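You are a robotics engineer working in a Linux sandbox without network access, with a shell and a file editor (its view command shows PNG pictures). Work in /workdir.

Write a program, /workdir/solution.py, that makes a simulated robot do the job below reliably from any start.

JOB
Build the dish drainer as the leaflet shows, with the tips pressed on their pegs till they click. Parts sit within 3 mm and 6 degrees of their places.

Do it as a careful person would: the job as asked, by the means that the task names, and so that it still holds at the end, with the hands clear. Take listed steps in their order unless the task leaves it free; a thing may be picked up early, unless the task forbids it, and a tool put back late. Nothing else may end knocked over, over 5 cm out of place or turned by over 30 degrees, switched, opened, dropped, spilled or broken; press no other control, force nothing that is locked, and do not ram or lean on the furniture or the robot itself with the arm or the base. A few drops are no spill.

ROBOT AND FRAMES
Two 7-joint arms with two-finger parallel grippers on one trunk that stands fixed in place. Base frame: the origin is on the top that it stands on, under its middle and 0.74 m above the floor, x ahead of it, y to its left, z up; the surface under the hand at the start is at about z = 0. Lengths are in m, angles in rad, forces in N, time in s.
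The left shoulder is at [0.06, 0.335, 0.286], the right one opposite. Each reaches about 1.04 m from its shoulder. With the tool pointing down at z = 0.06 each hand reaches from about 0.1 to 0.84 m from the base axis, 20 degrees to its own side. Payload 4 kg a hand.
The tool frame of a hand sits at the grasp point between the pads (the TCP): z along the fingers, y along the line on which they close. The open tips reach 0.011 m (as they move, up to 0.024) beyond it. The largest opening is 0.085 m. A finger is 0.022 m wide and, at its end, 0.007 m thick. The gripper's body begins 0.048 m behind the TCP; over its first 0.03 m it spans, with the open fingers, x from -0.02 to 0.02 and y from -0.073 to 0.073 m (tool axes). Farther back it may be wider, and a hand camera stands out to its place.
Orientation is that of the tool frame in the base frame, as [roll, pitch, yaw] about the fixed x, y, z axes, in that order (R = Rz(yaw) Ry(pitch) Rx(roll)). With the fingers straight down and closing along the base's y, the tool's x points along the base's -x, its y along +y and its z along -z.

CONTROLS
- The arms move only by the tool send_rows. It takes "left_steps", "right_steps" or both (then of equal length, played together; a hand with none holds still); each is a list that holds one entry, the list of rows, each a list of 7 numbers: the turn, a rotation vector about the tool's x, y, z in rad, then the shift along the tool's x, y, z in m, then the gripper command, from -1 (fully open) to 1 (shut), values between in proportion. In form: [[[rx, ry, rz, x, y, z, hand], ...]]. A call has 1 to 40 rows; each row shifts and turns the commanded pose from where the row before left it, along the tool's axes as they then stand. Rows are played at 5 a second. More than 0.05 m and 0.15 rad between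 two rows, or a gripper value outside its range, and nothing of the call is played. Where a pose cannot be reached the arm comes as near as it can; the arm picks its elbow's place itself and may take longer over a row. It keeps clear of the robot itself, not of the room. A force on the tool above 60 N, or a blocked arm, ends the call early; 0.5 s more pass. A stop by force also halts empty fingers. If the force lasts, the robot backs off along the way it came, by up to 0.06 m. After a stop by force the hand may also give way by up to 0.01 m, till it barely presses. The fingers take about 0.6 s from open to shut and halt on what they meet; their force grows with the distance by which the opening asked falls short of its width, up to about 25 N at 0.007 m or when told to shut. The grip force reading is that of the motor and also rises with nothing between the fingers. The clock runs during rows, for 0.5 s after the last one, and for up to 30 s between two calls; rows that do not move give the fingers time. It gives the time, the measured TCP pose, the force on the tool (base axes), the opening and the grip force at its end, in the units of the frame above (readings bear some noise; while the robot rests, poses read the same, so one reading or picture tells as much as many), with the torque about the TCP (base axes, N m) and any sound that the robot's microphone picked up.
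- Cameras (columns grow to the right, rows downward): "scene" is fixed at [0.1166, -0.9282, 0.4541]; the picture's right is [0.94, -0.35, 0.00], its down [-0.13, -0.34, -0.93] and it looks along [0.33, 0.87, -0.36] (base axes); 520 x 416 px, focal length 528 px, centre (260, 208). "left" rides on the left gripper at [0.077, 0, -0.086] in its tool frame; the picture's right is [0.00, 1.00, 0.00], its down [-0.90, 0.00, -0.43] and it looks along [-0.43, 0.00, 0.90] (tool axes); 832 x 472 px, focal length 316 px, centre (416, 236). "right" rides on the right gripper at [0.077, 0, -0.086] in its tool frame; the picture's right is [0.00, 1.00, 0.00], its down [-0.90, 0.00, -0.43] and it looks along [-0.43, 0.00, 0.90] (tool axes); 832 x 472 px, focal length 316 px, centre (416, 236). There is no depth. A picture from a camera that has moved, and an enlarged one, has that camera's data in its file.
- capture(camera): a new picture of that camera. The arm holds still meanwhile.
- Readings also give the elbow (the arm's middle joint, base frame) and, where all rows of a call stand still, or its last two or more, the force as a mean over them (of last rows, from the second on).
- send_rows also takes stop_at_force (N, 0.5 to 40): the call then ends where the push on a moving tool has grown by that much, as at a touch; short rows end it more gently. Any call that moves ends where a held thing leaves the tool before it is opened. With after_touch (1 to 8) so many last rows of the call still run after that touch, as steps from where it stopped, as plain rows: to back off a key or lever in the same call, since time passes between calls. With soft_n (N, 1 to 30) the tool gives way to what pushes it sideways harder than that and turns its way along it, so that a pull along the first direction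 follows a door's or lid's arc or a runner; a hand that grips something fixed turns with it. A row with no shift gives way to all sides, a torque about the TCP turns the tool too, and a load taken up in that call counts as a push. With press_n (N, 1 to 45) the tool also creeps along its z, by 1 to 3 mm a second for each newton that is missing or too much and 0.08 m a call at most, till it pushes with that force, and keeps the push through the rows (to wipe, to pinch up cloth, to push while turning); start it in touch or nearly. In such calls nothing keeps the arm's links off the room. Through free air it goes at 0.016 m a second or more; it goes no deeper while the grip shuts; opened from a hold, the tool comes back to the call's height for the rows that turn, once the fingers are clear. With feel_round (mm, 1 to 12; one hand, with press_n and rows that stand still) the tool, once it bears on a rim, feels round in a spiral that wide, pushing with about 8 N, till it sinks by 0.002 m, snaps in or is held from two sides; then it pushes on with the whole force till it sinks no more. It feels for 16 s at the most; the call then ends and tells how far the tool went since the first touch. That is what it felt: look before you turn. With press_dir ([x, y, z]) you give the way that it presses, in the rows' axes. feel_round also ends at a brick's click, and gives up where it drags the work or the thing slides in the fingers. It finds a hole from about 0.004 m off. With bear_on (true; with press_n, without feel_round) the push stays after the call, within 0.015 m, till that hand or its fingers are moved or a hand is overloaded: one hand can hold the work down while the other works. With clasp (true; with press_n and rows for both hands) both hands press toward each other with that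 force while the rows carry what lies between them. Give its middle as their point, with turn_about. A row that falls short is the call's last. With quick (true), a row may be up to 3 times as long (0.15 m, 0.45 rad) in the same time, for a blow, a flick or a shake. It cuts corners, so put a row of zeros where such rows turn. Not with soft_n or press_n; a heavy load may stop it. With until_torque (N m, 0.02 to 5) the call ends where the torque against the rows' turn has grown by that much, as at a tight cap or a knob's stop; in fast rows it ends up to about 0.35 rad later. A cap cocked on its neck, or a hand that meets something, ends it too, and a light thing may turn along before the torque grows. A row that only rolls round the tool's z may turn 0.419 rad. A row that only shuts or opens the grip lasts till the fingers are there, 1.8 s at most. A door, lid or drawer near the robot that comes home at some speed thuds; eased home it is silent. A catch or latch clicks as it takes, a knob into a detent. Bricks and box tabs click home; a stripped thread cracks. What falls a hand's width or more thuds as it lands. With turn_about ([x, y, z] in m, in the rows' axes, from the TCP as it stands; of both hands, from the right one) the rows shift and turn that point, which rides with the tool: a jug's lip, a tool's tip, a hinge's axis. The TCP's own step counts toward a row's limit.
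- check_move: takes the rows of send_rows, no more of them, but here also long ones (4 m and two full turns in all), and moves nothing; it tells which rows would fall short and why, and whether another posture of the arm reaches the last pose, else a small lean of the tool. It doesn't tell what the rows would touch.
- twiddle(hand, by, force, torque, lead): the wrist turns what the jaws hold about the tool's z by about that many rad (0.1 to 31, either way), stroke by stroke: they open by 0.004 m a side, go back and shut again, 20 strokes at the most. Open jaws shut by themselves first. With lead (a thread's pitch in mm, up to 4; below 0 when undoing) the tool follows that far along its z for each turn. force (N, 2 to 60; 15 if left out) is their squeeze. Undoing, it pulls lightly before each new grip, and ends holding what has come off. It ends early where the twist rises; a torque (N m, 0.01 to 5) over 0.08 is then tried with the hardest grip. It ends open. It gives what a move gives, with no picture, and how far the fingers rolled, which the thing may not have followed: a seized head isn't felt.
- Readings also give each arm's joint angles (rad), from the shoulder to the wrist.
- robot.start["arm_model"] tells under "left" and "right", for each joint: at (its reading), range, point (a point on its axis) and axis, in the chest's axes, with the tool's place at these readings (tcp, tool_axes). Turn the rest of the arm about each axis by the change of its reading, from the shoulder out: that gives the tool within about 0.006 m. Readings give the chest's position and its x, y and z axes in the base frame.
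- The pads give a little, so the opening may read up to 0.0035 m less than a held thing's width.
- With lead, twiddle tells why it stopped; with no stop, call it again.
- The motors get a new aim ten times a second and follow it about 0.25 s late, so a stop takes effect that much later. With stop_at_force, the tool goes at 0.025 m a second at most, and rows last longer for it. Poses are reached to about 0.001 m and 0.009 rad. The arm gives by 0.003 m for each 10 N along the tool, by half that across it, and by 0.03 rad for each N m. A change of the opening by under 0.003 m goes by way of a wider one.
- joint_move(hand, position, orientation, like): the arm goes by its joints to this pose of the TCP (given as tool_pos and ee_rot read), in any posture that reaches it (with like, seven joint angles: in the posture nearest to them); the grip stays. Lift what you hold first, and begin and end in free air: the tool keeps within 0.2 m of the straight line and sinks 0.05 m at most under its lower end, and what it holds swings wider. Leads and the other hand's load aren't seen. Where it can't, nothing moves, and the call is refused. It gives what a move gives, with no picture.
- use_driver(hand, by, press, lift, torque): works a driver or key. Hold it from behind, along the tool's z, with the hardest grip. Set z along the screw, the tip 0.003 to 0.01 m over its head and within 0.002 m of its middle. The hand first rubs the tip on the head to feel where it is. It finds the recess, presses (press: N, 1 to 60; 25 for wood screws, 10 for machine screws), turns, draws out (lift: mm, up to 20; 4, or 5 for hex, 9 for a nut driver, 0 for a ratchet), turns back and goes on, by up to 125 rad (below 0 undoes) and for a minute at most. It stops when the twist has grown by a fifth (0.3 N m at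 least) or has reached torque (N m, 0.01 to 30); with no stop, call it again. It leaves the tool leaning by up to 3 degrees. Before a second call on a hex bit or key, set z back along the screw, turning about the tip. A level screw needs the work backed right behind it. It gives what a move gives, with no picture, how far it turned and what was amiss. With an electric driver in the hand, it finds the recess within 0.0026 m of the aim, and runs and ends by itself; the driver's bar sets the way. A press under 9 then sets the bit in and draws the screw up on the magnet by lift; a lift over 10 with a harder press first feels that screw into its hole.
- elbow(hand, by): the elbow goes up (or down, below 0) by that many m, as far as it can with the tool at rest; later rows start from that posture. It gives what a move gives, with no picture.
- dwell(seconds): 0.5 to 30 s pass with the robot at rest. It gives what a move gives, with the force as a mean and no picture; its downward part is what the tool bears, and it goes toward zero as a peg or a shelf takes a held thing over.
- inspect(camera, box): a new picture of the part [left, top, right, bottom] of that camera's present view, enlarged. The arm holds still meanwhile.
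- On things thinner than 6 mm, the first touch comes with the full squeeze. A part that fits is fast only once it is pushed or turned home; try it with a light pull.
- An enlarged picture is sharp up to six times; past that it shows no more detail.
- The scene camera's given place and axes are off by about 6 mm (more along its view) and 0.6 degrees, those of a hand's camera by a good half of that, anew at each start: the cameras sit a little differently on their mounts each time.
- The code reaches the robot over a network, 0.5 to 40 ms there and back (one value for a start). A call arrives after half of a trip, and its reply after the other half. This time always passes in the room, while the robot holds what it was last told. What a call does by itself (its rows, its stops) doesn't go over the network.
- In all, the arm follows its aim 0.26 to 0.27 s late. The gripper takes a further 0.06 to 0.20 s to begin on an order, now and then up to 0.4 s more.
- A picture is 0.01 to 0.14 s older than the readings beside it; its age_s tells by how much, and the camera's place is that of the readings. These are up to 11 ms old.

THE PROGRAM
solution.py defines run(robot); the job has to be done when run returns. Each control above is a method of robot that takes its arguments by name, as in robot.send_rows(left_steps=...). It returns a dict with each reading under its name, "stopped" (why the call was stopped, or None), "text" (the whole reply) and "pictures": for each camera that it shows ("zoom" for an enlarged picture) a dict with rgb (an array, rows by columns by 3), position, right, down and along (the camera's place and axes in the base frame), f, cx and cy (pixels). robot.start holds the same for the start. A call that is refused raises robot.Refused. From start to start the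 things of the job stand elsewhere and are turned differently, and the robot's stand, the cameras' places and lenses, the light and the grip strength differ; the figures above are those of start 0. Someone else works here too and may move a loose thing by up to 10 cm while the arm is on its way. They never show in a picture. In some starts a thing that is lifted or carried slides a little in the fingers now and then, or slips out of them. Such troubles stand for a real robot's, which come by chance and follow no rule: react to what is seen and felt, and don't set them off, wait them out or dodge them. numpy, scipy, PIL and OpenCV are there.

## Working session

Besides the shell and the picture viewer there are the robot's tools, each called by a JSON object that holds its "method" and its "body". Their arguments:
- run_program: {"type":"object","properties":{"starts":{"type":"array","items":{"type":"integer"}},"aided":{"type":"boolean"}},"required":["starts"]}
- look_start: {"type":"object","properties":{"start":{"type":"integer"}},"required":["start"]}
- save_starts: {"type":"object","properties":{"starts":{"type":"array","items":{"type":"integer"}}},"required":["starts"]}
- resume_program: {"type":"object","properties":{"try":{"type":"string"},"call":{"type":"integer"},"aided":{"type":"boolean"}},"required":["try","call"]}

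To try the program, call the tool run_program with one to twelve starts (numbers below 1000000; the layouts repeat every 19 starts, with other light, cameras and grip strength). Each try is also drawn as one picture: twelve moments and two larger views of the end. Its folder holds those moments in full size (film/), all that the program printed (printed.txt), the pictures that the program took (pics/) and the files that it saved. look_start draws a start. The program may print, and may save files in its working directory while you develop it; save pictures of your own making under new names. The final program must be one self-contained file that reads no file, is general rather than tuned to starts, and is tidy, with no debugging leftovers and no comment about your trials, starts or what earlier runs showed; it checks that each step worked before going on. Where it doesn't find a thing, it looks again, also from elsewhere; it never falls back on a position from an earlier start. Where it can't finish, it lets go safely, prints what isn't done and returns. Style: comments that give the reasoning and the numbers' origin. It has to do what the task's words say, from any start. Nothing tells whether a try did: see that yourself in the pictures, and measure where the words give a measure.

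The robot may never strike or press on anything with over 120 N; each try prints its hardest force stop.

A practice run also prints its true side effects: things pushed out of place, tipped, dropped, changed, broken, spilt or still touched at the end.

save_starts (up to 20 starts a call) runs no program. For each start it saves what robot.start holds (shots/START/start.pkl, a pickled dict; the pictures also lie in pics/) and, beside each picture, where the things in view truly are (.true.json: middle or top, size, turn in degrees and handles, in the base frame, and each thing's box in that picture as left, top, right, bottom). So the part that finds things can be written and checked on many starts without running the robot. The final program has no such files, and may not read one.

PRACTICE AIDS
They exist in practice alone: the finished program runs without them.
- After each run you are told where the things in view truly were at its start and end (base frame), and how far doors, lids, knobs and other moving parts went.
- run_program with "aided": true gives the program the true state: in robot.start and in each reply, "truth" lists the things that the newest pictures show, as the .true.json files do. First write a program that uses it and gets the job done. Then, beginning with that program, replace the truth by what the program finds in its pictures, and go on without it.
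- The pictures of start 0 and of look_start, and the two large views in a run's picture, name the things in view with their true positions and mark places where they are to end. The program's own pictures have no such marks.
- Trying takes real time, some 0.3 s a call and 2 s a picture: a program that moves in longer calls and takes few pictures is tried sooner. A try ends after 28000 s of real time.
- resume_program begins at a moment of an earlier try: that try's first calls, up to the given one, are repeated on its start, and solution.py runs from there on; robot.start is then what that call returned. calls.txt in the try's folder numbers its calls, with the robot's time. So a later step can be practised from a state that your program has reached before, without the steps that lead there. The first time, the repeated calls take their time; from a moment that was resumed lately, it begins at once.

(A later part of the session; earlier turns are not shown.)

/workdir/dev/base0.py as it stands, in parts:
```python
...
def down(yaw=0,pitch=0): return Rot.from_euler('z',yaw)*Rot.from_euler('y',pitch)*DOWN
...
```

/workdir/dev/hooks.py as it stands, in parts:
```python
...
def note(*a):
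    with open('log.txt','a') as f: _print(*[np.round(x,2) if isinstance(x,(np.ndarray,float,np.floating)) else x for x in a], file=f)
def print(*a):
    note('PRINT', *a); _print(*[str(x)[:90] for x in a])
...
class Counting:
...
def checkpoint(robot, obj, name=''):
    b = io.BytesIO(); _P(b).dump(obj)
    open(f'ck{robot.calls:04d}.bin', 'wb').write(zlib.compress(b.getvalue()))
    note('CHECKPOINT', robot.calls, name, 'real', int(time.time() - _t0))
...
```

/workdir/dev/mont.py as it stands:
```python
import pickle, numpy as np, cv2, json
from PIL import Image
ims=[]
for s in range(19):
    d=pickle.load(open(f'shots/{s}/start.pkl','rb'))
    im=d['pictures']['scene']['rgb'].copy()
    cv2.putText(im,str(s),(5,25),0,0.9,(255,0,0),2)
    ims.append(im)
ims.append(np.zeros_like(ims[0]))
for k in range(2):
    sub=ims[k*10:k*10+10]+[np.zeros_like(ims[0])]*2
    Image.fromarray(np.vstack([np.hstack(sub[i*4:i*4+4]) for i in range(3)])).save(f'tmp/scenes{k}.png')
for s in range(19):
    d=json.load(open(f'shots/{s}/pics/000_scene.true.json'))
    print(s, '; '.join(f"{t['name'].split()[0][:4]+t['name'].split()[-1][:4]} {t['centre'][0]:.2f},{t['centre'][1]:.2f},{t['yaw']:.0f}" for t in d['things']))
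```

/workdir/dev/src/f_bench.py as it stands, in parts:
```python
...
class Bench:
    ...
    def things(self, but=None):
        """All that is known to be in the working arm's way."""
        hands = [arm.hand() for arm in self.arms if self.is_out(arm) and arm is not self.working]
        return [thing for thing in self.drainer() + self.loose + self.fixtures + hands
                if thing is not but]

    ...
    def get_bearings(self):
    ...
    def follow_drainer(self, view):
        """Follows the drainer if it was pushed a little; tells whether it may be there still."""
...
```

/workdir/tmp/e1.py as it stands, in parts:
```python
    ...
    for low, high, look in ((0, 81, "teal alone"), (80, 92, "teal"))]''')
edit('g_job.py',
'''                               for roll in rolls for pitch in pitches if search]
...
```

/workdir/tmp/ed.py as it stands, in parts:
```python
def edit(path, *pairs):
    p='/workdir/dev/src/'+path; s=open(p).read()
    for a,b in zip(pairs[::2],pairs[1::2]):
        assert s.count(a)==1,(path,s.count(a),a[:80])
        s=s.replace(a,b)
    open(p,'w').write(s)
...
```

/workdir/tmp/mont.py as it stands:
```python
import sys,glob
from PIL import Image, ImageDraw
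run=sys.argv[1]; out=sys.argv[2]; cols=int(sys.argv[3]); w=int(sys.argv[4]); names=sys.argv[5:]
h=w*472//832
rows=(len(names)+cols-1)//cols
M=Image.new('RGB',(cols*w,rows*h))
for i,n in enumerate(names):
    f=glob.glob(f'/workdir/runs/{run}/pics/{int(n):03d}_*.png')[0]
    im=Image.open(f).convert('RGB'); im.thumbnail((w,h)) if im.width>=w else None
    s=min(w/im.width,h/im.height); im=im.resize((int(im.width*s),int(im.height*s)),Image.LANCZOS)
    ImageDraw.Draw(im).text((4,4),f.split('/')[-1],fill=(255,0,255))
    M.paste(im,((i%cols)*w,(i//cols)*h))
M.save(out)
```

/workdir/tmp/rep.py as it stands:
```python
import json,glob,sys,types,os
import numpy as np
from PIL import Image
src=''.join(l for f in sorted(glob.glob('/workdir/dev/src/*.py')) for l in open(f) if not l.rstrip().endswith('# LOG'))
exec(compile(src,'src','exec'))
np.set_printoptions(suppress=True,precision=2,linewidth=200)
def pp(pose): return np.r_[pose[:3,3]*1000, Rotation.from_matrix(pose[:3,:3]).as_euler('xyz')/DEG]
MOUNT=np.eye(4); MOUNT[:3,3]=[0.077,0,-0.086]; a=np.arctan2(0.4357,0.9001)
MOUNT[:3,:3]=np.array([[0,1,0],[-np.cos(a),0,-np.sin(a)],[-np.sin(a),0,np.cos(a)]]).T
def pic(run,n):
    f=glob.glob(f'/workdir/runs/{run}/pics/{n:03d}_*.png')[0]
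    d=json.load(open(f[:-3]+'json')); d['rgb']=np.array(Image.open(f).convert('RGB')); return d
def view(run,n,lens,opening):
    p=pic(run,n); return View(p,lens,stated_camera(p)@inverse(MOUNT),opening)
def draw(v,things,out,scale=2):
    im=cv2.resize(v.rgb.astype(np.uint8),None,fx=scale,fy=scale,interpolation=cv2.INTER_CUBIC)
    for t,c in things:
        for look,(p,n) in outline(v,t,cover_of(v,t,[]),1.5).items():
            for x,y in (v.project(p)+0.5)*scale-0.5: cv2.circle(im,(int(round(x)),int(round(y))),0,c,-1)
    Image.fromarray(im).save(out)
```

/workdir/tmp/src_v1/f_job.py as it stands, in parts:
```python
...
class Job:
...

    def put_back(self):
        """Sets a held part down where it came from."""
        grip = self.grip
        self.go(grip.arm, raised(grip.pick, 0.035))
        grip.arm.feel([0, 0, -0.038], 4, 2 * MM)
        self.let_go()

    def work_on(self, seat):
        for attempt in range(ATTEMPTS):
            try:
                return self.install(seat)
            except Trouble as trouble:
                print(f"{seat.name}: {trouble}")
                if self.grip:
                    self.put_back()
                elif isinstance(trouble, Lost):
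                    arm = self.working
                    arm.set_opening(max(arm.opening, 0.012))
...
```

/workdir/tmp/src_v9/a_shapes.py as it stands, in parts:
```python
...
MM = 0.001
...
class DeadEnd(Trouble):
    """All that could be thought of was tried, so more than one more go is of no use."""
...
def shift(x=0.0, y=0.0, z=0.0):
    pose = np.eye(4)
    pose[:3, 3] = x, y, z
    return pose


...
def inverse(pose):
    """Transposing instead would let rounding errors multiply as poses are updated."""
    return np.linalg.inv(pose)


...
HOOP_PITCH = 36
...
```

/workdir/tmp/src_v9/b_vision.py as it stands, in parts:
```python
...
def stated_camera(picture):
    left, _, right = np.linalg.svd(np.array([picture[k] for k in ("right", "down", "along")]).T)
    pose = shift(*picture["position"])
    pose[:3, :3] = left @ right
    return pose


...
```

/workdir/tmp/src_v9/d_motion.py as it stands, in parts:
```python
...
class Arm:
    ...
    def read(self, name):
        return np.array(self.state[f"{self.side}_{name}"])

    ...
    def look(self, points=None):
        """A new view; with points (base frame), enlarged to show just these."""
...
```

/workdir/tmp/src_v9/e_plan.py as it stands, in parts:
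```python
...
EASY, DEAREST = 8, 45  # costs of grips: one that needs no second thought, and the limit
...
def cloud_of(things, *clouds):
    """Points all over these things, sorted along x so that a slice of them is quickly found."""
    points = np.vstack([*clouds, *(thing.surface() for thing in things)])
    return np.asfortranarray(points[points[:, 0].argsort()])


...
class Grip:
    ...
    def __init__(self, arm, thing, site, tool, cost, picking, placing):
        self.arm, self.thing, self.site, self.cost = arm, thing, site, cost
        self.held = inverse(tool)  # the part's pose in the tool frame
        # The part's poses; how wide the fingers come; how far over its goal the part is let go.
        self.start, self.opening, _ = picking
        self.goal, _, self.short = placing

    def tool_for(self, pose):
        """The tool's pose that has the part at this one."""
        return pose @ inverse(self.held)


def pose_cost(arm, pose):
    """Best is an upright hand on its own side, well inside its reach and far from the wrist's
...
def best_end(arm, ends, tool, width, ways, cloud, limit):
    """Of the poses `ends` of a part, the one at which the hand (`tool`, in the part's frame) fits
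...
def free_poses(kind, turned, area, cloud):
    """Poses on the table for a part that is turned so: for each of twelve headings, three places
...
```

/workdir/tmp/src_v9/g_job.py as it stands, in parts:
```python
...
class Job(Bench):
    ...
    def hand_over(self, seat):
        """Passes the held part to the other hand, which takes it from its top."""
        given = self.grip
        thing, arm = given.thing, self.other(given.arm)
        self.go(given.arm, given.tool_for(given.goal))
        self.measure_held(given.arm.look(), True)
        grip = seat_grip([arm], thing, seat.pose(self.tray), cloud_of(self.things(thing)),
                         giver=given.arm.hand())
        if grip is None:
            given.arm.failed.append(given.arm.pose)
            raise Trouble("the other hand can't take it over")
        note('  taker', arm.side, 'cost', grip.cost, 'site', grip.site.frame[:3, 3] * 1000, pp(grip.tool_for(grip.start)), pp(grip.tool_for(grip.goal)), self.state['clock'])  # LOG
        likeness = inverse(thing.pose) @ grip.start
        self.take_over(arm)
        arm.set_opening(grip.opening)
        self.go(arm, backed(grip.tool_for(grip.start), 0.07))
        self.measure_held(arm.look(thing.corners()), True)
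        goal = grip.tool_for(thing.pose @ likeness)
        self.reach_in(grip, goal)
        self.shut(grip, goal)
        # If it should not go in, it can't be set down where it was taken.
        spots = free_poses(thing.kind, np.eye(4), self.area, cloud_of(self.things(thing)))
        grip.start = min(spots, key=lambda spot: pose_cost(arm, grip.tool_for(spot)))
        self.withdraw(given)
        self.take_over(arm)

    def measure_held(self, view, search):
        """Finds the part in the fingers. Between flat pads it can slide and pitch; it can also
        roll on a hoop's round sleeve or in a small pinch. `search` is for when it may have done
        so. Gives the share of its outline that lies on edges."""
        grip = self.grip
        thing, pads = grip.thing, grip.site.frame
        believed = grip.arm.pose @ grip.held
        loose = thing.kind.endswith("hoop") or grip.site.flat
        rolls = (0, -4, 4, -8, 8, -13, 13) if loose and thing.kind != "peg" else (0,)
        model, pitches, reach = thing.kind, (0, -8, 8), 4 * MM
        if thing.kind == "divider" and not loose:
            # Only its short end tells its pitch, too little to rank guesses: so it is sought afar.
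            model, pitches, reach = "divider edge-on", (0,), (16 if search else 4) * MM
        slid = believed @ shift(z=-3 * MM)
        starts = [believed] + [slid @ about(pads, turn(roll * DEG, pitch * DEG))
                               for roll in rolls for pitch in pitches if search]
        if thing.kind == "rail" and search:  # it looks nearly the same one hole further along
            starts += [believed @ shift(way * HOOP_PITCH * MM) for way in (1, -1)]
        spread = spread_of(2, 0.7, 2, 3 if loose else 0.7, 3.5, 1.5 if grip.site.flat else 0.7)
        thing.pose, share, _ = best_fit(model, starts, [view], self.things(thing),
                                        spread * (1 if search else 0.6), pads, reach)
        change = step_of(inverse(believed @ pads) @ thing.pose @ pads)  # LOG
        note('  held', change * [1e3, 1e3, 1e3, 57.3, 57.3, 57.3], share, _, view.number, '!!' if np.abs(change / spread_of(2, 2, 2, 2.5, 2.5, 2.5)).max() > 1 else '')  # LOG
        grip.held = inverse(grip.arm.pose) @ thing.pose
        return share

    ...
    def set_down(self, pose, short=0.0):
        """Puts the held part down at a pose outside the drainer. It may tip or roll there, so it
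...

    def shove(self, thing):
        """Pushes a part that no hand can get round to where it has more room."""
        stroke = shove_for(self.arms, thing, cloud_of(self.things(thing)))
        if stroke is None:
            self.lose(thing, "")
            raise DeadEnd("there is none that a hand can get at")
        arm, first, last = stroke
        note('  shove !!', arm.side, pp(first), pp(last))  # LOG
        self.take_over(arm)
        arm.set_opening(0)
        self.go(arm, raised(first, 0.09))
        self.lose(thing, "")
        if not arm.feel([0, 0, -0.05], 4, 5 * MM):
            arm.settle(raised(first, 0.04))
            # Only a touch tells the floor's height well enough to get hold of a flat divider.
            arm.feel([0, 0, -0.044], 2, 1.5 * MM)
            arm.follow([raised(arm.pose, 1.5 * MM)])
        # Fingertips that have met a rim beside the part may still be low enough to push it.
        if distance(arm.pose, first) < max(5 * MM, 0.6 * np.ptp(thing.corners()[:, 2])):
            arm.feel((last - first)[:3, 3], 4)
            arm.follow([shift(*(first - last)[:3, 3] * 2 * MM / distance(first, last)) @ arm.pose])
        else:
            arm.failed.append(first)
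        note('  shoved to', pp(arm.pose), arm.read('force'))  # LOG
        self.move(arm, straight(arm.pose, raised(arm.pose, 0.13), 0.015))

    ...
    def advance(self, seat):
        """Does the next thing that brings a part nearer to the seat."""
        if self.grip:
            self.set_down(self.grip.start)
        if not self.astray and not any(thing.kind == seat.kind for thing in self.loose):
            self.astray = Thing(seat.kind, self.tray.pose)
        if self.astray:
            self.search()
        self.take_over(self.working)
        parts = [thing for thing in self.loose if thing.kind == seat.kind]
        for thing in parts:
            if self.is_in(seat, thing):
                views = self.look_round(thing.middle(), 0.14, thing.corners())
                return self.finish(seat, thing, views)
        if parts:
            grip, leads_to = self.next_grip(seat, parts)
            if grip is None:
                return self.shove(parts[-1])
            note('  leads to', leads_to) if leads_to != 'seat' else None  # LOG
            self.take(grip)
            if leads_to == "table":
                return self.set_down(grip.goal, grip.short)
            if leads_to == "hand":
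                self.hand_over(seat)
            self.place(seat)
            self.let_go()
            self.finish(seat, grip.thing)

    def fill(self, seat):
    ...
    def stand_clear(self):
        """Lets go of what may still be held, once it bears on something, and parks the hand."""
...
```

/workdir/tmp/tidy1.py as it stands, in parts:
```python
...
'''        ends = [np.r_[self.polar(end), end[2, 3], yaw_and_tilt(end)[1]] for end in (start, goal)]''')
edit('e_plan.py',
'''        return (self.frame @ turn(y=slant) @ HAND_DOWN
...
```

View /workdir/runs/030_start196/film.png

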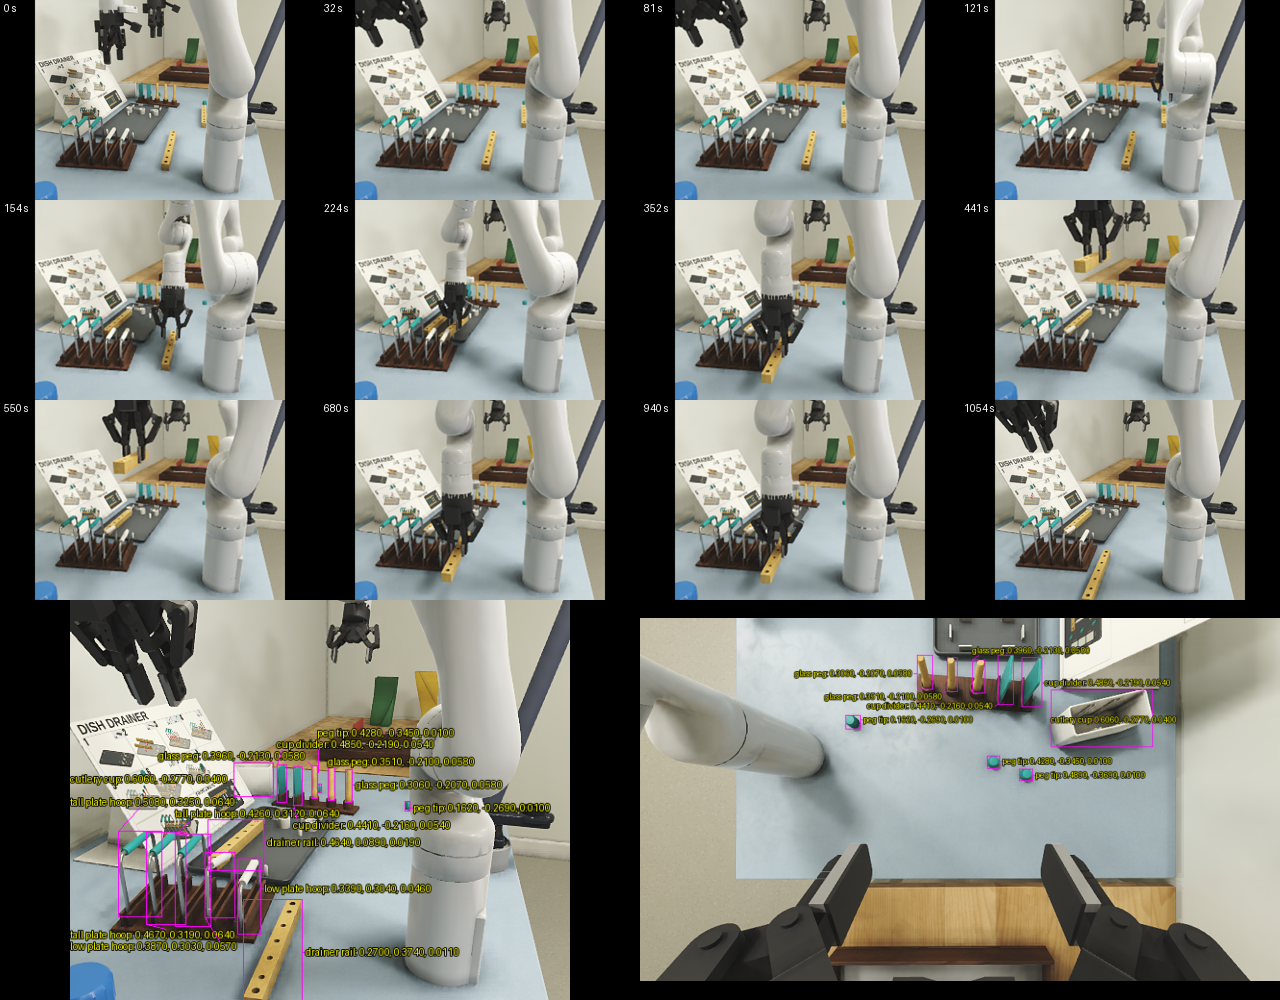

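View /workdir/runs/030_start186/film.png

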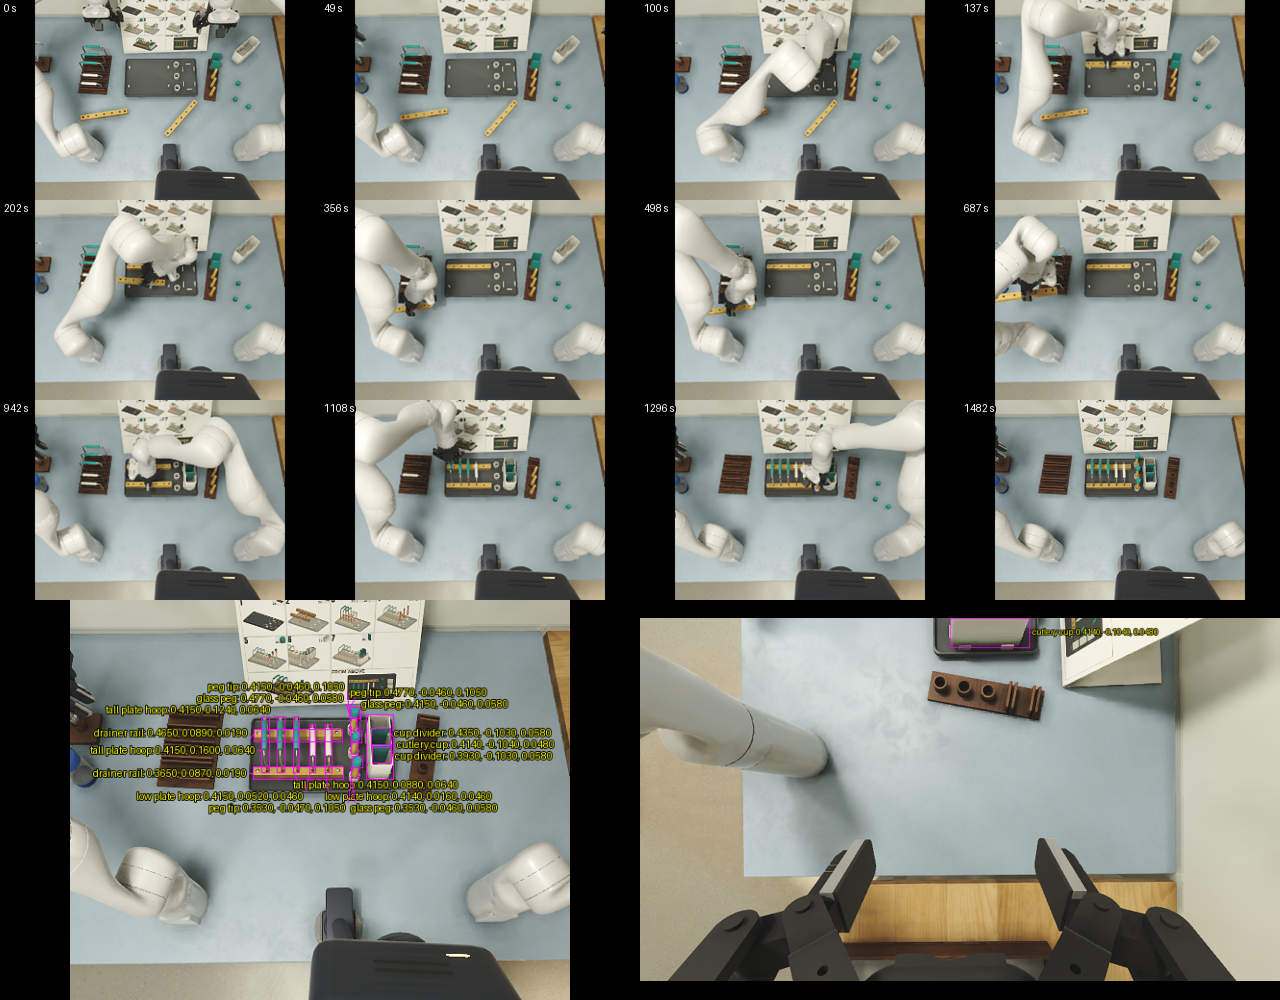

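```bash
cd /workdir/tmp; cat > r10.py <<'E'
exec(open('rep.py').read())
import sys
for run in ('030_start196','030_start186'):
    d='/workdir/runs/'+run
    fs=sorted((int(os.path.basename(f).split('_')[0]),os.path.basename(f)) for f in glob.glob(d+'/pics/*.png'))
    print(run)
    for n,f in fs:
        if 64<n<200:
            p=pic(run,n); print('  ',f,pp(stated_camera(p)@inverse(MOUNT)))
E
python r10.py; python mont.py 030_start196 m1.png 3 560 92 101 108 111 125 135 148 158 168
```

```text
030_start196
   070_zoom.png [147.89 -93.83  94.91 179.93  -0.44 -83.07]
   073_left.png [148.15 -94.21  27.45 179.92  -0.41 -83.59]
   080_left.png [462.34  89.68  97.18 179.87  -0.01 -89.73]
   084_left.png [466.35  87.4   63.88 179.98  -0.46 -90.21]
   092_zoom.png [ 464.98   89.19  105.28 -180.     -0.54  -90.2 ]
   096_zoom.png [ 222.48  198.83   95.53 -179.97   14.86  -82.82]
   101_left.png [222.08 215.8   28.56 179.98  14.94 -83.29]
   108_left.png [364.2   82.69  96.84 179.84  14.69 -89.85]
   111_left.png [ 364.9   122.1    64.85 -179.66   14.88  -90.23]
   125_left.png [363.84 120.65  87.71 179.99  14.68 -91.47]
   128_left.png [364.31 160.9   65.86 179.88   7.68 -90.25]
   135_left.png [366.41 158.09  90.16 179.8    7.74 -90.34]
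   138_zoom.png [365.15 196.19  63.97 179.81   5.43 -90.3 ]
   148_left.png [ 364.21  199.46   89.63 -179.99    5.26  -90.61]
   151_zoom.png [ 364.46  197.23   64.99 -179.98    3.59  -90.58]
   158_left.png [366.95 194.11  89.07 179.93   3.64 -90.45]
   161_zoom.png [363.99 232.73  62.75 179.91   1.5  -90.53]
   168_left.png [367.73 234.15  88.68 179.81   1.38 -90.16]
   171_zoom.png [365.07 233.99  64.45 179.96   1.07 -90.75]
030_start186
   069_zoom.png [206.8  -59.21  97.3  179.94  -0.75 -41.59]
   074_left.png [ 208.11  -60.     25.55 -179.6    -0.26  -41.59]
   081_left.png [465.58  85.98  95.48 179.96  -0.54 -90.17]
   085_left.png [ 465.43   88.92   61.82 -179.65    0.01  -90.15]
   094_zoom.png [ 465.56   88.39  101.81 -179.63   -0.14  -90.07]
   099_zoom.png [ 230.59  252.39   89.71 -179.85   29.79  -81.54]
   103_zoom.png [ 227.59  285.27   28.27 -179.85   29.76  -81.53]
   110_left.png [ 364.27   82.38   96.43 -179.69   29.38  -90.21]
   113_zoom.png [ 365.93  117.2    66.97 -179.69   29.87  -90.19]
   129_left.png [364.89 112.3   89.54 179.86  31.72 -91.19]
   132_zoom.png [366.82 156.54  65.86 179.87  25.14 -90.44]
   140_left.png [ 365.33  152.66   91.03 -179.83   25.29  -90.15]
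   143_zoom.png [ 364.54  154.6    66.6  -179.86   24.84  -90.13]
   151_left.png [ 365.55  155.67   91.91 -179.84   24.68  -90.38]
   154_zoom.png [ 366.41  156.39   65.69 -179.85   24.45  -90.1 ]
   161_left.png [ 367.43  154.77   91.1  -179.94   24.3   -90.24]
   164_zoom.png [ 366.16  155.67   63.71 -179.95   24.3   -90.27]
   172_left.png [ 365.33  152.41   91.36 -179.6    24.6   -90.12]
   175_zoom.png [ 364.84  155.82   65.97 -179.6    24.12  -90.14]
```

View /workdir/tmp/m1.png

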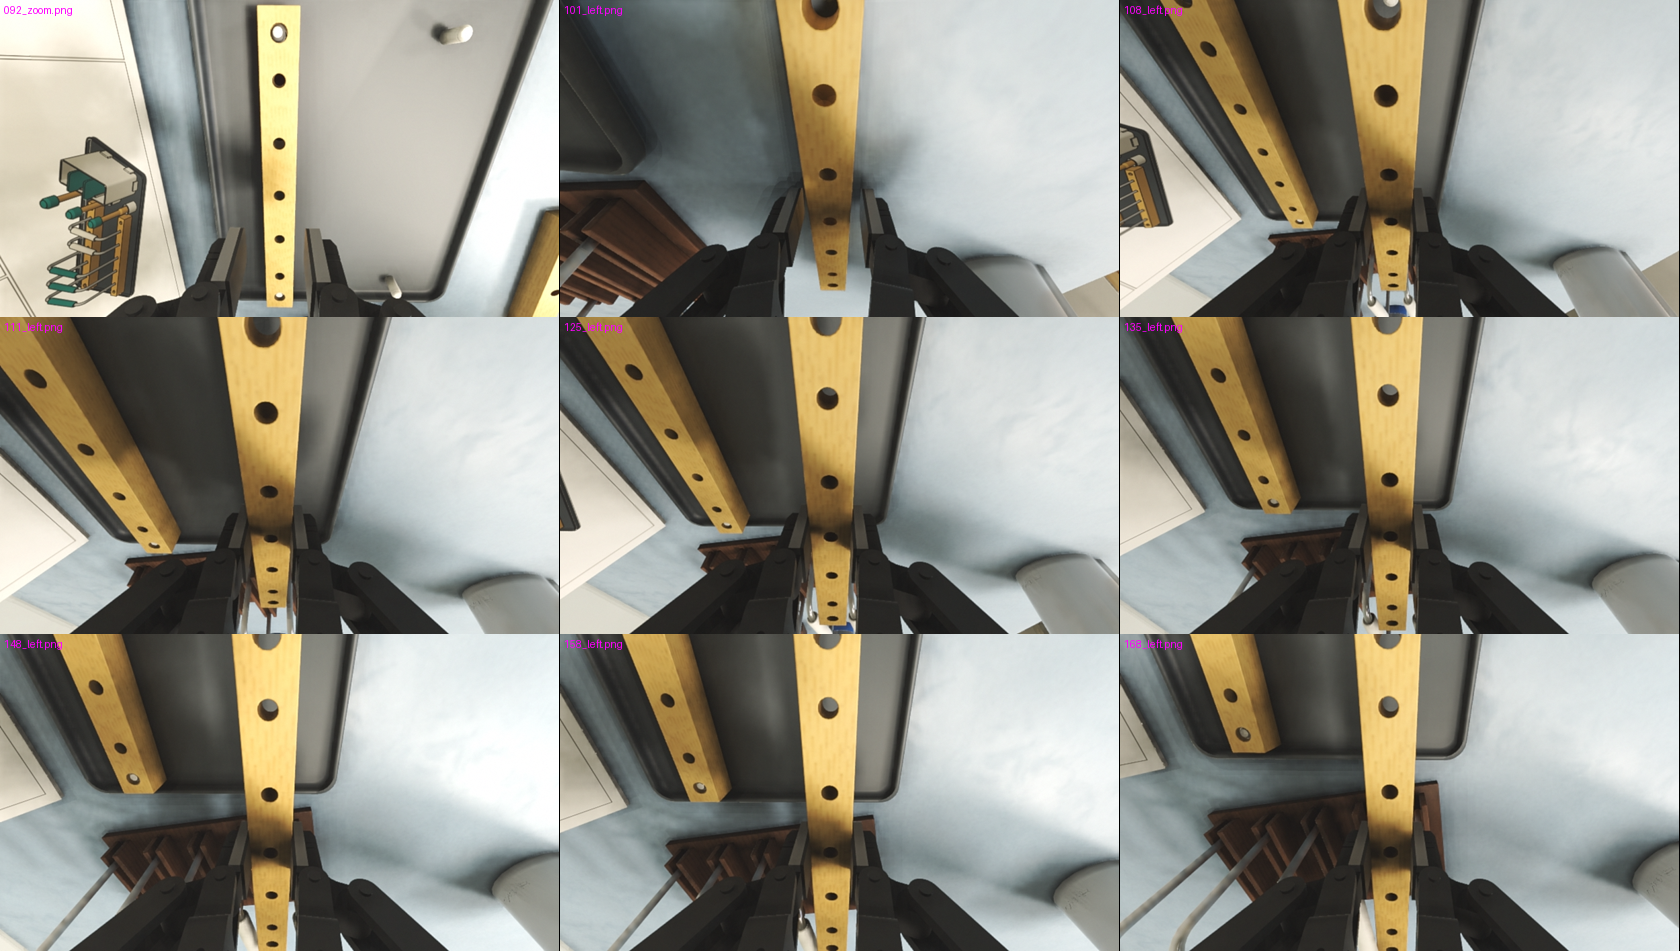

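```bash
cd /workdir/tmp; python - <<'E'
import glob
for d in sorted(glob.glob('/workdir/runs/0[23][80]_start*')):
    L=[l.split() for l in open(d+'/calls.txt') if l[0].isdigit()]
    t=[float(l[1]) for l in L]
    print(d[-12:],[(L[k][0],round(t[k]-t[k-1])) for k in range(1,len(L)) if t[k]-t[k-1]>10.5 and L[k][3]=='send_rows'][:12])
E
sed -i "s/('030_start196','030_start186')/sys.argv[1:]/" r10.py; python r10.py 030_start190
```

```text
020_start129 [('53', 31), ('202', 12), ('236', 11), ('280', 16), ('302', 13), ('349', 11), ('359', 14), ('369', 13), ('370', 12), ('651', 13), ('689', 16)]
020_start130 [('348', 24), ('358', 25), ('368', 25), ('378', 22), ('388', 21), ('411', 31), ('421', 26), ('431', 23), ('441', 23), ('451', 23), ('476', 31), ('486', 17)]
020_start131 [('167', 31), ('209', 20), ('386', 16), ('625', 15)]
020_start132 [('53', 32), ('140', 12), ('150', 11), ('160', 12), ('170', 12), ('238', 13), ('298', 12), ('309', 20), ('352', 16), ('428', 20), ('484', 11), ('517', 32)]
020_start133 [('491', 23), ('550', 18), ('609', 14), ('666', 16), ('724', 23)]
020_start134 [('53', 32), ('201', 13), ('266', 13), ('300', 13), ('338', 20), ('370', 13), ('371', 14)]
028_start174 []
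028_start175 [('53', 16)]
028_start176 [('53', 15)]
028_start177 [('53', 16)]
028_start178 [('53', 16)]
028_start179 []
028_start180 [('97', 20)]
028_start181 [('80', 24), ('787', 13)]
028_start182 [('495', 14), ('505', 12)]
028_start183 []
028_start184 []
028_start185 [('53', 16), ('447', 18)]
030_start186 [('53', 14), ('99', 17), ('114', 17), ('124', 17), ('133', 17), ('143', 17), ('154', 17)]
030_start187 [('53', 15)]
030_start188 []
030_start189 [('53', 15), ('101', 14)]
030_start190 [('53', 16), ('97', 24)]
030_start191 [('53', 15)]
030_start192 [('53', 16), ('130', 20)]
030_start193 []
030_start194 [('53', 15)]
030_start195 [('53', 14)]
030_start196 [('53', 15), ('95', 17), ('110', 17), ('121', 17), ('130', 17), ('139', 17), ('150', 17)]
030_start197 [('53', 16)]
030_start190
   070_zoom.png [ 164.94  -17.05   95.68  179.86   -0.39 -125.08]
   073_left.png [ 165.6   -17.06   26.45  179.87   -0.41 -125.05]
   080_left.png [ 465.92   86.97   95.31 -179.62   -0.21  -90.19]
   084_left.png [464.91  88.07  65.77 179.89  -0.02 -90.2 ]
   094_zoom.png [465.84  89.07 106.29 179.46  -0.16 -90.18]
   098_zoom.png [ 166.    189.89   90.47  179.96   29.61 -108.35]
   103_zoom.png [ 177.21  225.12   28.28  179.81   29.72 -108.85]
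   110_left.png [ 368.02   64.97   96.78 -179.88   29.51  -90.02]
   113_zoom.png [362.47  64.3   66.88 179.59  29.71 -90.73]
   121_zoom.png [ 364.26   32.2    93.54 -179.92   30.27  -93.  ]
   126_left.png [ 302.94  352.05  158.63 -178.87   -0.29  -82.61]
   127_zoom.png [ 302.93  352.05  158.63 -178.88   -0.29  -82.62]
   131_zoom.png [303.9  352.59  88.38 179.89  -0.01 -83.03]
   135_left.png [303.81 352.84 123.22 179.9    0.02 -83.04]
   139_left.png [416.16  50.75 150.82 179.69  -0.44  -0.61]
   142_zoom.png [413.99  54.7  119.64 179.93   0.1   -2.08]
   152_zoom.png [415.03  52.62 158.86 179.48   0.05  -0.15]
   156_left.png [388.25 364.18 192.91 179.81  -0.66 -82.31]
   157_zoom.png [388.24 364.17 192.91 179.8   -0.66 -82.31]
   163_zoom.png [391.29 363.88 122.54 178.08  -0.3  -82.83]
   167_left.png [390.54 364.39 157.94 178.11  -0.31 -82.83]
   170_left.png [416.71  87.16 185.61 179.88  -0.44  -2.06]
   174_zoom.png [ 415.73   88.58  153.97 -179.44   -0.1    -2.05]
   183_zoom.png [ 417.72   87.93  194.28 -179.85   -0.01   -0.08]
   184_left.png [ 417.7    87.85  194.2  -179.84    0.     -0.08]
   197_zoom.png [ 416.38   88.67  191.57 -179.93   -0.32   -0.2 ]
```

```bash
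cd /workdir; sed -n 76,106p runs/030_start190/calls.txt | awk '{printf "%s:%s:%s ", $1,$2,$4}'; echo; python tmp/mont.py 030_start190 tmp/m1.png 3 560 94 103 110 113 121 139
```

```text
76:150.3:send_rows 77:150.3:inspect 78:151.7:send_rows 79:151.7:check_move 80:155.0:send_rows 81:155.0:inspect 82:157.2:send_rows 83:158.2:send_rows 84:160.9:send_rows 85:160.9:inspect 86:162.3:send_rows 87:164.4:send_rows 88:165.1:send_rows 89:165.2:check_move 90:168.3:send_rows 91:168.3:capture 92:170.6:send_rows 93:171.4:send_rows 94:171.4:inspect 95:172.4:send_rows 96:174.7:send_rows 97:199.2:send_rows 98:200.2:send_rows 99:202.3:send_rows 100:204.1:send_rows 101:204.1:inspect 102:205.4:send_rows 103:205.4:check_move 104:210.1:send_rows 105:210.1:capture 106:210.2:inspect 
```

View /workdir/tmp/m1.png

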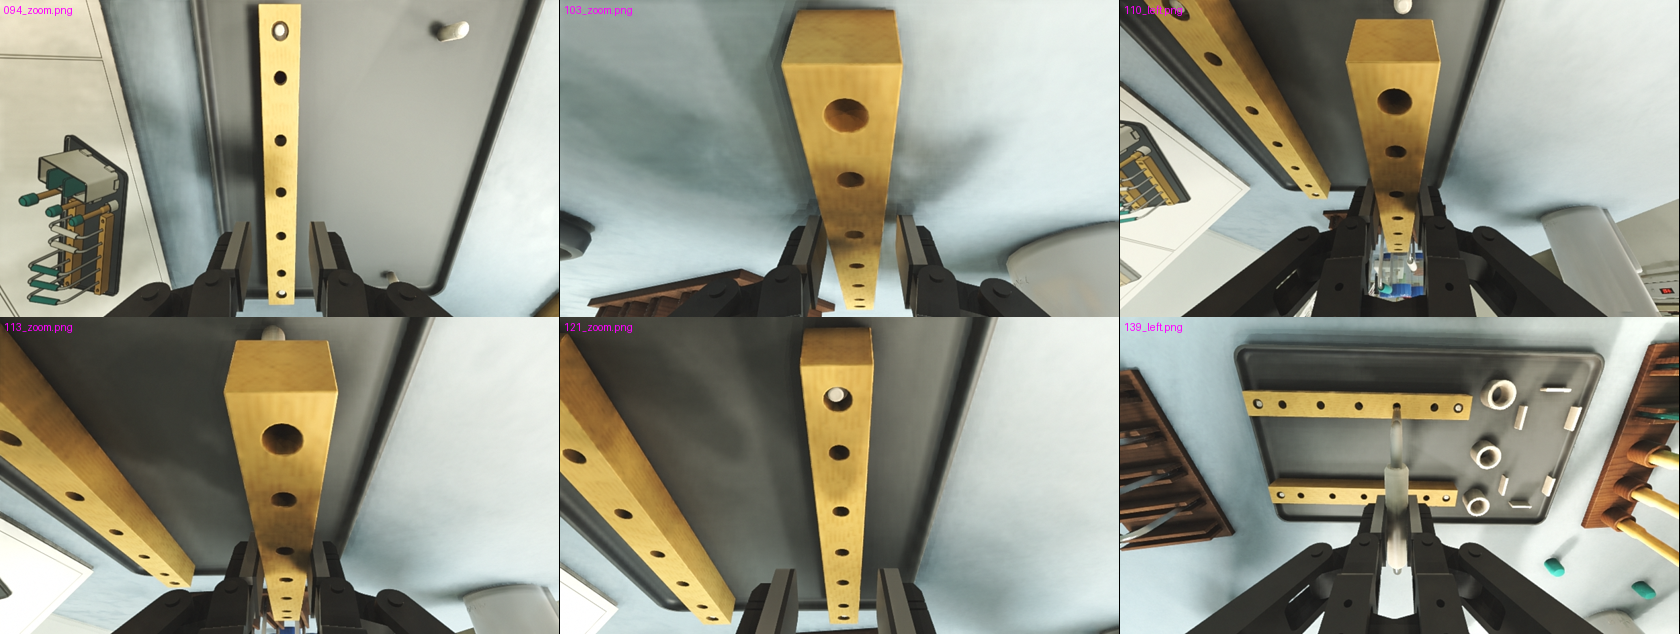

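```bash
cd /workdir/tmp; cp -r ../dev/src src_v10; python - <<'E'
from ed import *
edit('g_job.py','''        if thing.kind == "rail" and search:  # it looks nearly the same one hole further along
            starts += [believed @ shift(way * HOOP_PITCH * MM) for way in (1, -1)]
''','',
'''        # If it should not go in, it can't be set down where it was taken.
        spots = free_poses(thing.kind, np.eye(4), self.area, cloud_of(self.things(thing)))
        grip.start = min(spots, key=lambda spot: pose_cost(arm, grip.tool_for(spot)))
''','''        grip.start, grip.may_return = grip.goal, False  # it was taken in the air
''',
'''    def shove(self, thing):''','''    def put_back(self):
        """Sets down a part that could not be placed. The place where it was taken is tried once,
        if the hand still has room there; after that a free spot, with the same side down."""
        grip = self.grip
        cloud = cloud_of(self.things(grip.thing))
        choices = [[grip.start]] if grip.may_return else []
        grip.may_return = False
        for spots in choices + [free_poses(grip.thing.kind, grip.start, self.area, cloud)]:
            # Room is judged 3 mm up, since the fingers may have touched the floor in taking it.
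            _, end = best_end(grip.arm, spots, inverse(grip.held), grip.site.width,
                              [(grip.opening, 3 * MM, 0)], cloud, DEAREST)
            note('  put back', len(spots), _, end and pp(end[0]))  # LOG
            if end:
                return self.set_down(end[0])
        raise DeadEnd("there is no place to set it down")

    def shove(self, thing):''',
'''        if self.grip:
            self.set_down(self.grip.start)
        if not self.astray''','''        if self.grip:
            self.put_back()
        if not self.astray''',
'''        if self.grip:
            self.set_down(self.grip.start)
        checkpoint''','''        if self.grip:
            self.put_back()
        checkpoint''')
edit('e_plan.py','''        self.goal, _, self.short = placing
''','''        self.goal, _, self.short = placing
        self.may_return = True  # whether the part may be set down at `start` again
''')
E
sed -n 55,92p ../dev/src/e_plan.py
cat > ../dev/railsonly.py <<'E'


def run(robot):
    robot = Counting(robot)
    job = Job(robot)
    job.get_bearings()
    for seat in job.seats[:2]:
        checkpoint(robot, job, seat.name); note(seat.name)
        job.fill(seat)
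    job.follow_drainer(job.working.look())
    job.stand_clear()
    print('done:', *[s.name for s in job.seats if s.done])
E
cd ..; dev/build.sh railsonly.py
```

```text
    def tool(self, slant):
        """The tool's pose. If the finger's middle can't come over the point, its corner does."""
        sine = abs(np.sin(slant))
        inward = min(HALF_FINGER, self.depth / max(2 * sine, 1e-9))
        bite = (self.depth - inward * sine) / np.cos(slant)
        offset = shift((HALF_FINGER - inward) * np.sign(slant), 0, bite - finger_reach(self.width))
        return self.frame @ turn(y=slant) @ HAND_DOWN @ offset


def firm_sites(kind):
    """The grips with which a part is put in: from above, and a lying tip from its side."""
    x, y, z = np.eye(3)
    if kind == "rail":
        return [Site((along, 0, 14), y, z, 22, depth, abs(along) / 40 + (9 - depth) / 3)
                for along in range(-72, 73, 18) for depth in (9, 6)]
    if kind == "tip":
        return [Site((0, 0, 12), y, z, 21, 7, 0), Site((0, 0, 12), y, z, 21, 4.5, 1.5),
                Site((0, 0, 9), y, x, 21, 7.5, 3)]
    point, width, depth = {"low hoop": ((0, 0, 70), 12, 12), "tall hoop": ((0, 0, 105), 12, 12),
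                           "peg": ((0, 0, 85), 12, 14), "cup": ((0, 23.5, 68), 3, 12),
                           "divider": ((0, 0, 80), 4, 12)}[kind]
    return [Site(point, y, z, width, depth - less, less / 3) for less in (0, 3)]


def spare_sites(thing):
    """The grips that take up a part which has fallen over, with the hand either way round."""
    x, y, z = np.eye(3)
    if thing.kind == "rail":
        sites = [((along, 3, 11), z, y, 22, 7, abs(along) / 40) for along in (45, -45, 80, -80)]
    elif thing.kind == "peg":
        sites = [((0, 0, up), y, x, width, width / 3, abs(up - 52) / 30, True)
                 for up, width in ((52, 12), (22, 16), (65, 12), (85, 12))]
    elif thing.kind == "tip":
        # Between the tray's ribs the fingertips can only get at its upper half.
        sites = [((0, 0, 9), closing, toward, 20.5, depth, cost + (7.5 - depth) / 1.5)
                 for closing, toward, cost in ((y, -z, 0), (y, x, 0), (z, x, 1))
                 for depth in (7.5, 2.5, -1.5)]
    elif thing.kind == "divider":
```

{"method": "run_program", "body": {"starts": [186,196,190,180]}}

```text
start 186: the program ran to its end; ended at 185 s after 104 calls; force stops 0; side effects: none; picture: runs/031_start186/film.png
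truly, at the start (base frame, m): drainer rail middle [0.227, 0.292, 0.011], turned 98.0 degrees; drainer rail middle [0.207, -0.06, 0.011], turned -42.0 degrees; tall plate hoop middle [0.482, 0.348, 0.064], turned -94.0 degrees; tall plate hoop middle [0.44, 0.351, 0.064], turned -94.0 degrees; tall plate hoop middle [0.524, 0.345, 0.064], turned -94.0 degrees; low plate hoop middle [0.397, 0.354, 0.046], turned -94.0 degrees; low plate hoop middle [0.355, 0.356, 0.046], turned -94.0 degrees; glass peg middle [0.317, -0.202, 0.058], turned 79.0 degrees; glass peg middle [0.361, -0.21, 0.058], turned 79.0 degrees; glass peg middle [0.405, -0.219, 0.058], turned 79.0 degrees; cutlery cup middle [0.542, -0.387, 0.04], turned 42.0 degrees; cup divider middle [0.45, -0.227, 0.054], turned -101.0 degrees; cup divider middle [0.493, -0.235, 0.054], turned -101.0 degrees; peg tip middle [0.299, -0.32, 0.01], turned 5.0 degrees; peg tip middle [0.38, -0.343, 0.01], turned -122.0 degrees; peg tip middle [0.261, -0.377, 0.01], turned -28.0 degrees
truly, at the end (base frame, m): drainer rail middle [0.365, 0.089, 0.019], turned 90.0 degrees; drainer rail middle [0.465, 0.088, 0.019], turned -90.0 degrees; tall plate hoop middle [0.482, 0.348, 0.064], turned -94.0 degrees; tall plate hoop middle [0.44, 0.351, 0.064], turned -94.0 degrees; tall plate hoop middle [0.524, 0.345, 0.064], turned -94.0 degrees; low plate hoop middle [0.397, 0.354, 0.046], turned -94.0 degrees; low plate hoop middle [0.355, 0.356, 0.046], turned -94.0 degrees; glass peg middle [0.317, -0.202, 0.058], turned 79.0 degrees; glass peg middle [0.361, -0.21, 0.058], turned 79.0 degrees; glass peg middle [0.405, -0.219, 0.058], turned 79.0 degrees; cutlery cup middle [0.542, -0.387, 0.04], turned 42.0 degrees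; cup divider middle [0.45, -0.227, 0.054], turned -101.0 degrees; cup divider middle [0.493, -0.235, 0.054], turned -101.0 degrees; peg tip middle [0.299, -0.32, 0.01], turned 5.0 degrees; peg tip middle [0.38, -0.343, 0.01], turned -122.0 degrees; peg tip middle [0.261, -0.377, 0.01], turned -28.0 degrees
done: rail 1 rail 2

start 196: the program ran to its end; ended at 185 s after 105 calls; force stops 0; side effects: none; picture: runs/031_start196/film.png
truly, at the start (base frame, m): drainer rail middle [0.222, 0.22, 0.011], turned -83.0 degrees; drainer rail middle [0.148, -0.094, 0.011], turned -83.0 degrees; tall plate hoop middle [0.468, 0.318, 0.064], turned -80.0 degrees; tall plate hoop middle [0.426, 0.31, 0.064], turned -80.0 degrees; tall plate hoop middle [0.509, 0.325, 0.064], turned -80.0 degrees; low plate hoop middle [0.383, 0.302, 0.046], turned -80.0 degrees; low plate hoop middle [0.342, 0.295, 0.046], turned -80.0 degrees; glass peg middle [0.306, -0.207, 0.058], turned 86.0 degrees; glass peg middle [0.351, -0.21, 0.058], turned 86.0 degrees; glass peg middle [0.396, -0.213, 0.058], turned 86.0 degrees; cutlery cup middle [0.606, -0.277, 0.04], turned 103.0 degrees; cup divider middle [0.441, -0.216, 0.054], turned -94.0 degrees; cup divider middle [0.485, -0.219, 0.054], turned -94.0 degrees; peg tip middle [0.489, -0.369, 0.01], turned 105.0 degrees; peg tip middle [0.428, -0.345, 0.01], turned 146.0 degrees; peg tip middle [0.162, -0.269, 0.01], turned -40.0 degrees
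truly, at the end (base frame, m): drainer rail middle [0.365, 0.088, 0.019], turned -90.0 degrees; drainer rail middle [0.465, 0.089, 0.019], turned -90.0 degrees; tall plate hoop middle [0.468, 0.318, 0.064], turned -80.0 degrees; tall plate hoop middle [0.426, 0.31, 0.064], turned -80.0 degrees; tall plate hoop middle [0.509, 0.325, 0.064], turned -80.0 degrees; low plate hoop middle [0.383, 0.302, 0.046], turned -80.0 degrees; low plate hoop middle [0.342, 0.295, 0.046], turned -80.0 degrees; glass peg middle [0.306, -0.207, 0.058], turned 86.0 degrees; glass peg middle [0.351, -0.21, 0.058], turned 86.0 degrees; glass peg middle [0.396, -0.213, 0.058], turned 86.0 degrees; cutlery cup middle [0.606, -0.277, 0.04], turned 103.0 degrees; cup divider middle [0.441, -0.216, 0.054], turned -94.0 degrees; cup divider middle [0.485, -0.219, 0.054], turned -94.0 degrees; peg tip middle [0.489, -0.369, 0.01], turned 105.0 degrees; peg tip middle [0.428, -0.345, 0.01], turned 146.0 degrees; peg tip middle [0.162, -0.269, 0.01], turned -40.0 degrees
done: rail 1 rail 2

start 190: the program ran to its end; ended at 185 s after 104 calls; force stops 0; side effects: none; picture: runs/031_start190/film.png
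truly, at the start (base frame, m): drainer rail middle [0.187, 0.247, 0.011], turned 71.0 degrees; drainer rail middle [0.166, -0.017, 0.011], turned -125.0 degrees; tall plate hoop middle [0.43, 0.369, 0.064], turned -83.0 degrees; tall plate hoop middle [0.389, 0.364, 0.064], turned -83.0 degrees; tall plate hoop middle [0.472, 0.374, 0.064], turned -83.0 degrees; low plate hoop middle [0.346, 0.358, 0.046], turned -83.0 degrees; low plate hoop middle [0.304, 0.353, 0.046], turned -83.0 degrees; glass peg middle [0.32, -0.233, 0.058], turned 93.0 degrees; glass peg middle [0.364, -0.231, 0.058], turned 93.0 degrees; glass peg middle [0.409, -0.229, 0.058], turned 93.0 degrees; cutlery cup middle [0.508, -0.365, 0.04], turned -109.0 degrees; cup divider middle [0.455, -0.227, 0.054], turned -87.0 degrees; cup divider middle [0.499, -0.224, 0.054], turned -87.0 degrees; peg tip middle [0.17, -0.348, 0.01], turned 57.0 degrees; peg tip middle [0.224, -0.186, 0.01], turned 172.0 degrees; peg tip middle [0.362, -0.365, 0.01], turned 87.0 degrees
truly, at the end (base frame, m): drainer rail middle [0.364, 0.087, 0.019], turned 90.0 degrees; drainer rail middle [0.465, 0.088, 0.019], turned -90.0 degrees; tall plate hoop middle [0.43, 0.369, 0.064], turned -83.0 degrees; tall plate hoop middle [0.389, 0.364, 0.064], turned -83.0 degrees; tall plate hoop middle [0.472, 0.374, 0.064], turned -83.0 degrees; low plate hoop middle [0.346, 0.358, 0.046], turned -83.0 degrees; low plate hoop middle [0.304, 0.353, 0.046], turned -83.0 degrees; glass peg middle [0.32, -0.233, 0.058], turned 93.0 degrees; glass peg middle [0.364, -0.231, 0.058], turned 93.0 degrees; glass peg middle [0.409, -0.229, 0.058], turned 93.0 degrees; cutlery cup middle [0.508, -0.365, 0.04], turned -109.0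 degrees; cup divider middle [0.455, -0.227, 0.054], turned -87.0 degrees; cup divider middle [0.499, -0.224, 0.054], turned -87.0 degrees; peg tip middle [0.17, -0.348, 0.01], turned 57.0 degrees; peg tip middle [0.224, -0.186, 0.01], turned 172.0 degrees; peg tip middle [0.362, -0.365, 0.01], turned 87.0 degrees
done: rail 1 rail 2

start 180: the program ran to its end; ended at 208 s after 106 calls; force stops 0; side effects: none; picture: runs/031_start180/film.png
truly, at the start (base frame, m): drainer rail middle [0.184, -0.03, 0.011], turned 179.0 degrees; drainer rail middle [0.136, -0.192, 0.011], turned 28.0 degrees; tall plate hoop middle [0.442, 0.152, 0.064], turned -97.0 degrees; tall plate hoop middle [0.401, 0.157, 0.064], turned -97.0 degrees; tall plate hoop middle [0.484, 0.147, 0.064], turned -97.0 degrees; low plate hoop middle [0.357, 0.162, 0.046], turned -97.0 degrees; low plate hoop middle [0.316, 0.167, 0.046], turned -97.0 degrees; glass peg middle [0.34, -0.407, 0.058], turned 91.0 degrees; glass peg middle [0.385, -0.407, 0.058], turned 91.0 degrees; glass peg middle [0.43, -0.406, 0.058], turned 91.0 degrees; cutlery cup middle [0.436, -0.531, 0.04], turned 18.0 degrees; cup divider middle [0.476, -0.405, 0.054], turned -89.0 degrees; cup divider middle [0.52, -0.404, 0.054], turned -89.0 degrees; peg tip middle [0.288, -0.578, 0.01], turned 119.0 degrees; peg tip middle [0.683, -0.408, 0.01], turned -61.0 degrees; peg tip middle [0.324, -0.628, 0.01], turned -162.0 degrees
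truly, at the end (base frame, m): drainer rail middle [0.465, -0.112, 0.019], turned 90.0 degrees; drainer rail middle [0.365, -0.112, 0.019], turned 90.0 degrees; tall plate hoop middle [0.442, 0.152, 0.064], turned -97.0 degrees; tall plate hoop middle [0.401, 0.157, 0.064], turned -97.0 degrees; tall plate hoop middle [0.484, 0.147, 0.064], turned -97.0 degrees; low plate hoop middle [0.357, 0.162, 0.046], turned -97.0 degrees; low plate hoop middle [0.316, 0.167, 0.046], turned -97.0 degrees; glass peg middle [0.34, -0.407, 0.058], turned 91.0 degrees; glass peg middle [0.385, -0.407, 0.058], turned 91.0 degrees; glass peg middle [0.43, -0.406, 0.058], turned 91.0 degrees; cutlery cup middle [0.436, -0.531, 0.04], turned 18.0 degrees; cup divider middle [0.476, -0.405, 0.054], turned -89.0 degrees; cup divider middle [0.52, -0.404, 0.054], turned -89.0 degrees; peg tip middle [0.288, -0.578, 0.01], turned 119.0 degrees; peg tip middle [0.683, -0.408, 0.01], turned -61.0 degrees; peg tip middle [0.324, -0.628, 0.01], turned -162.0 degrees
done: rail 1 rail 2
```

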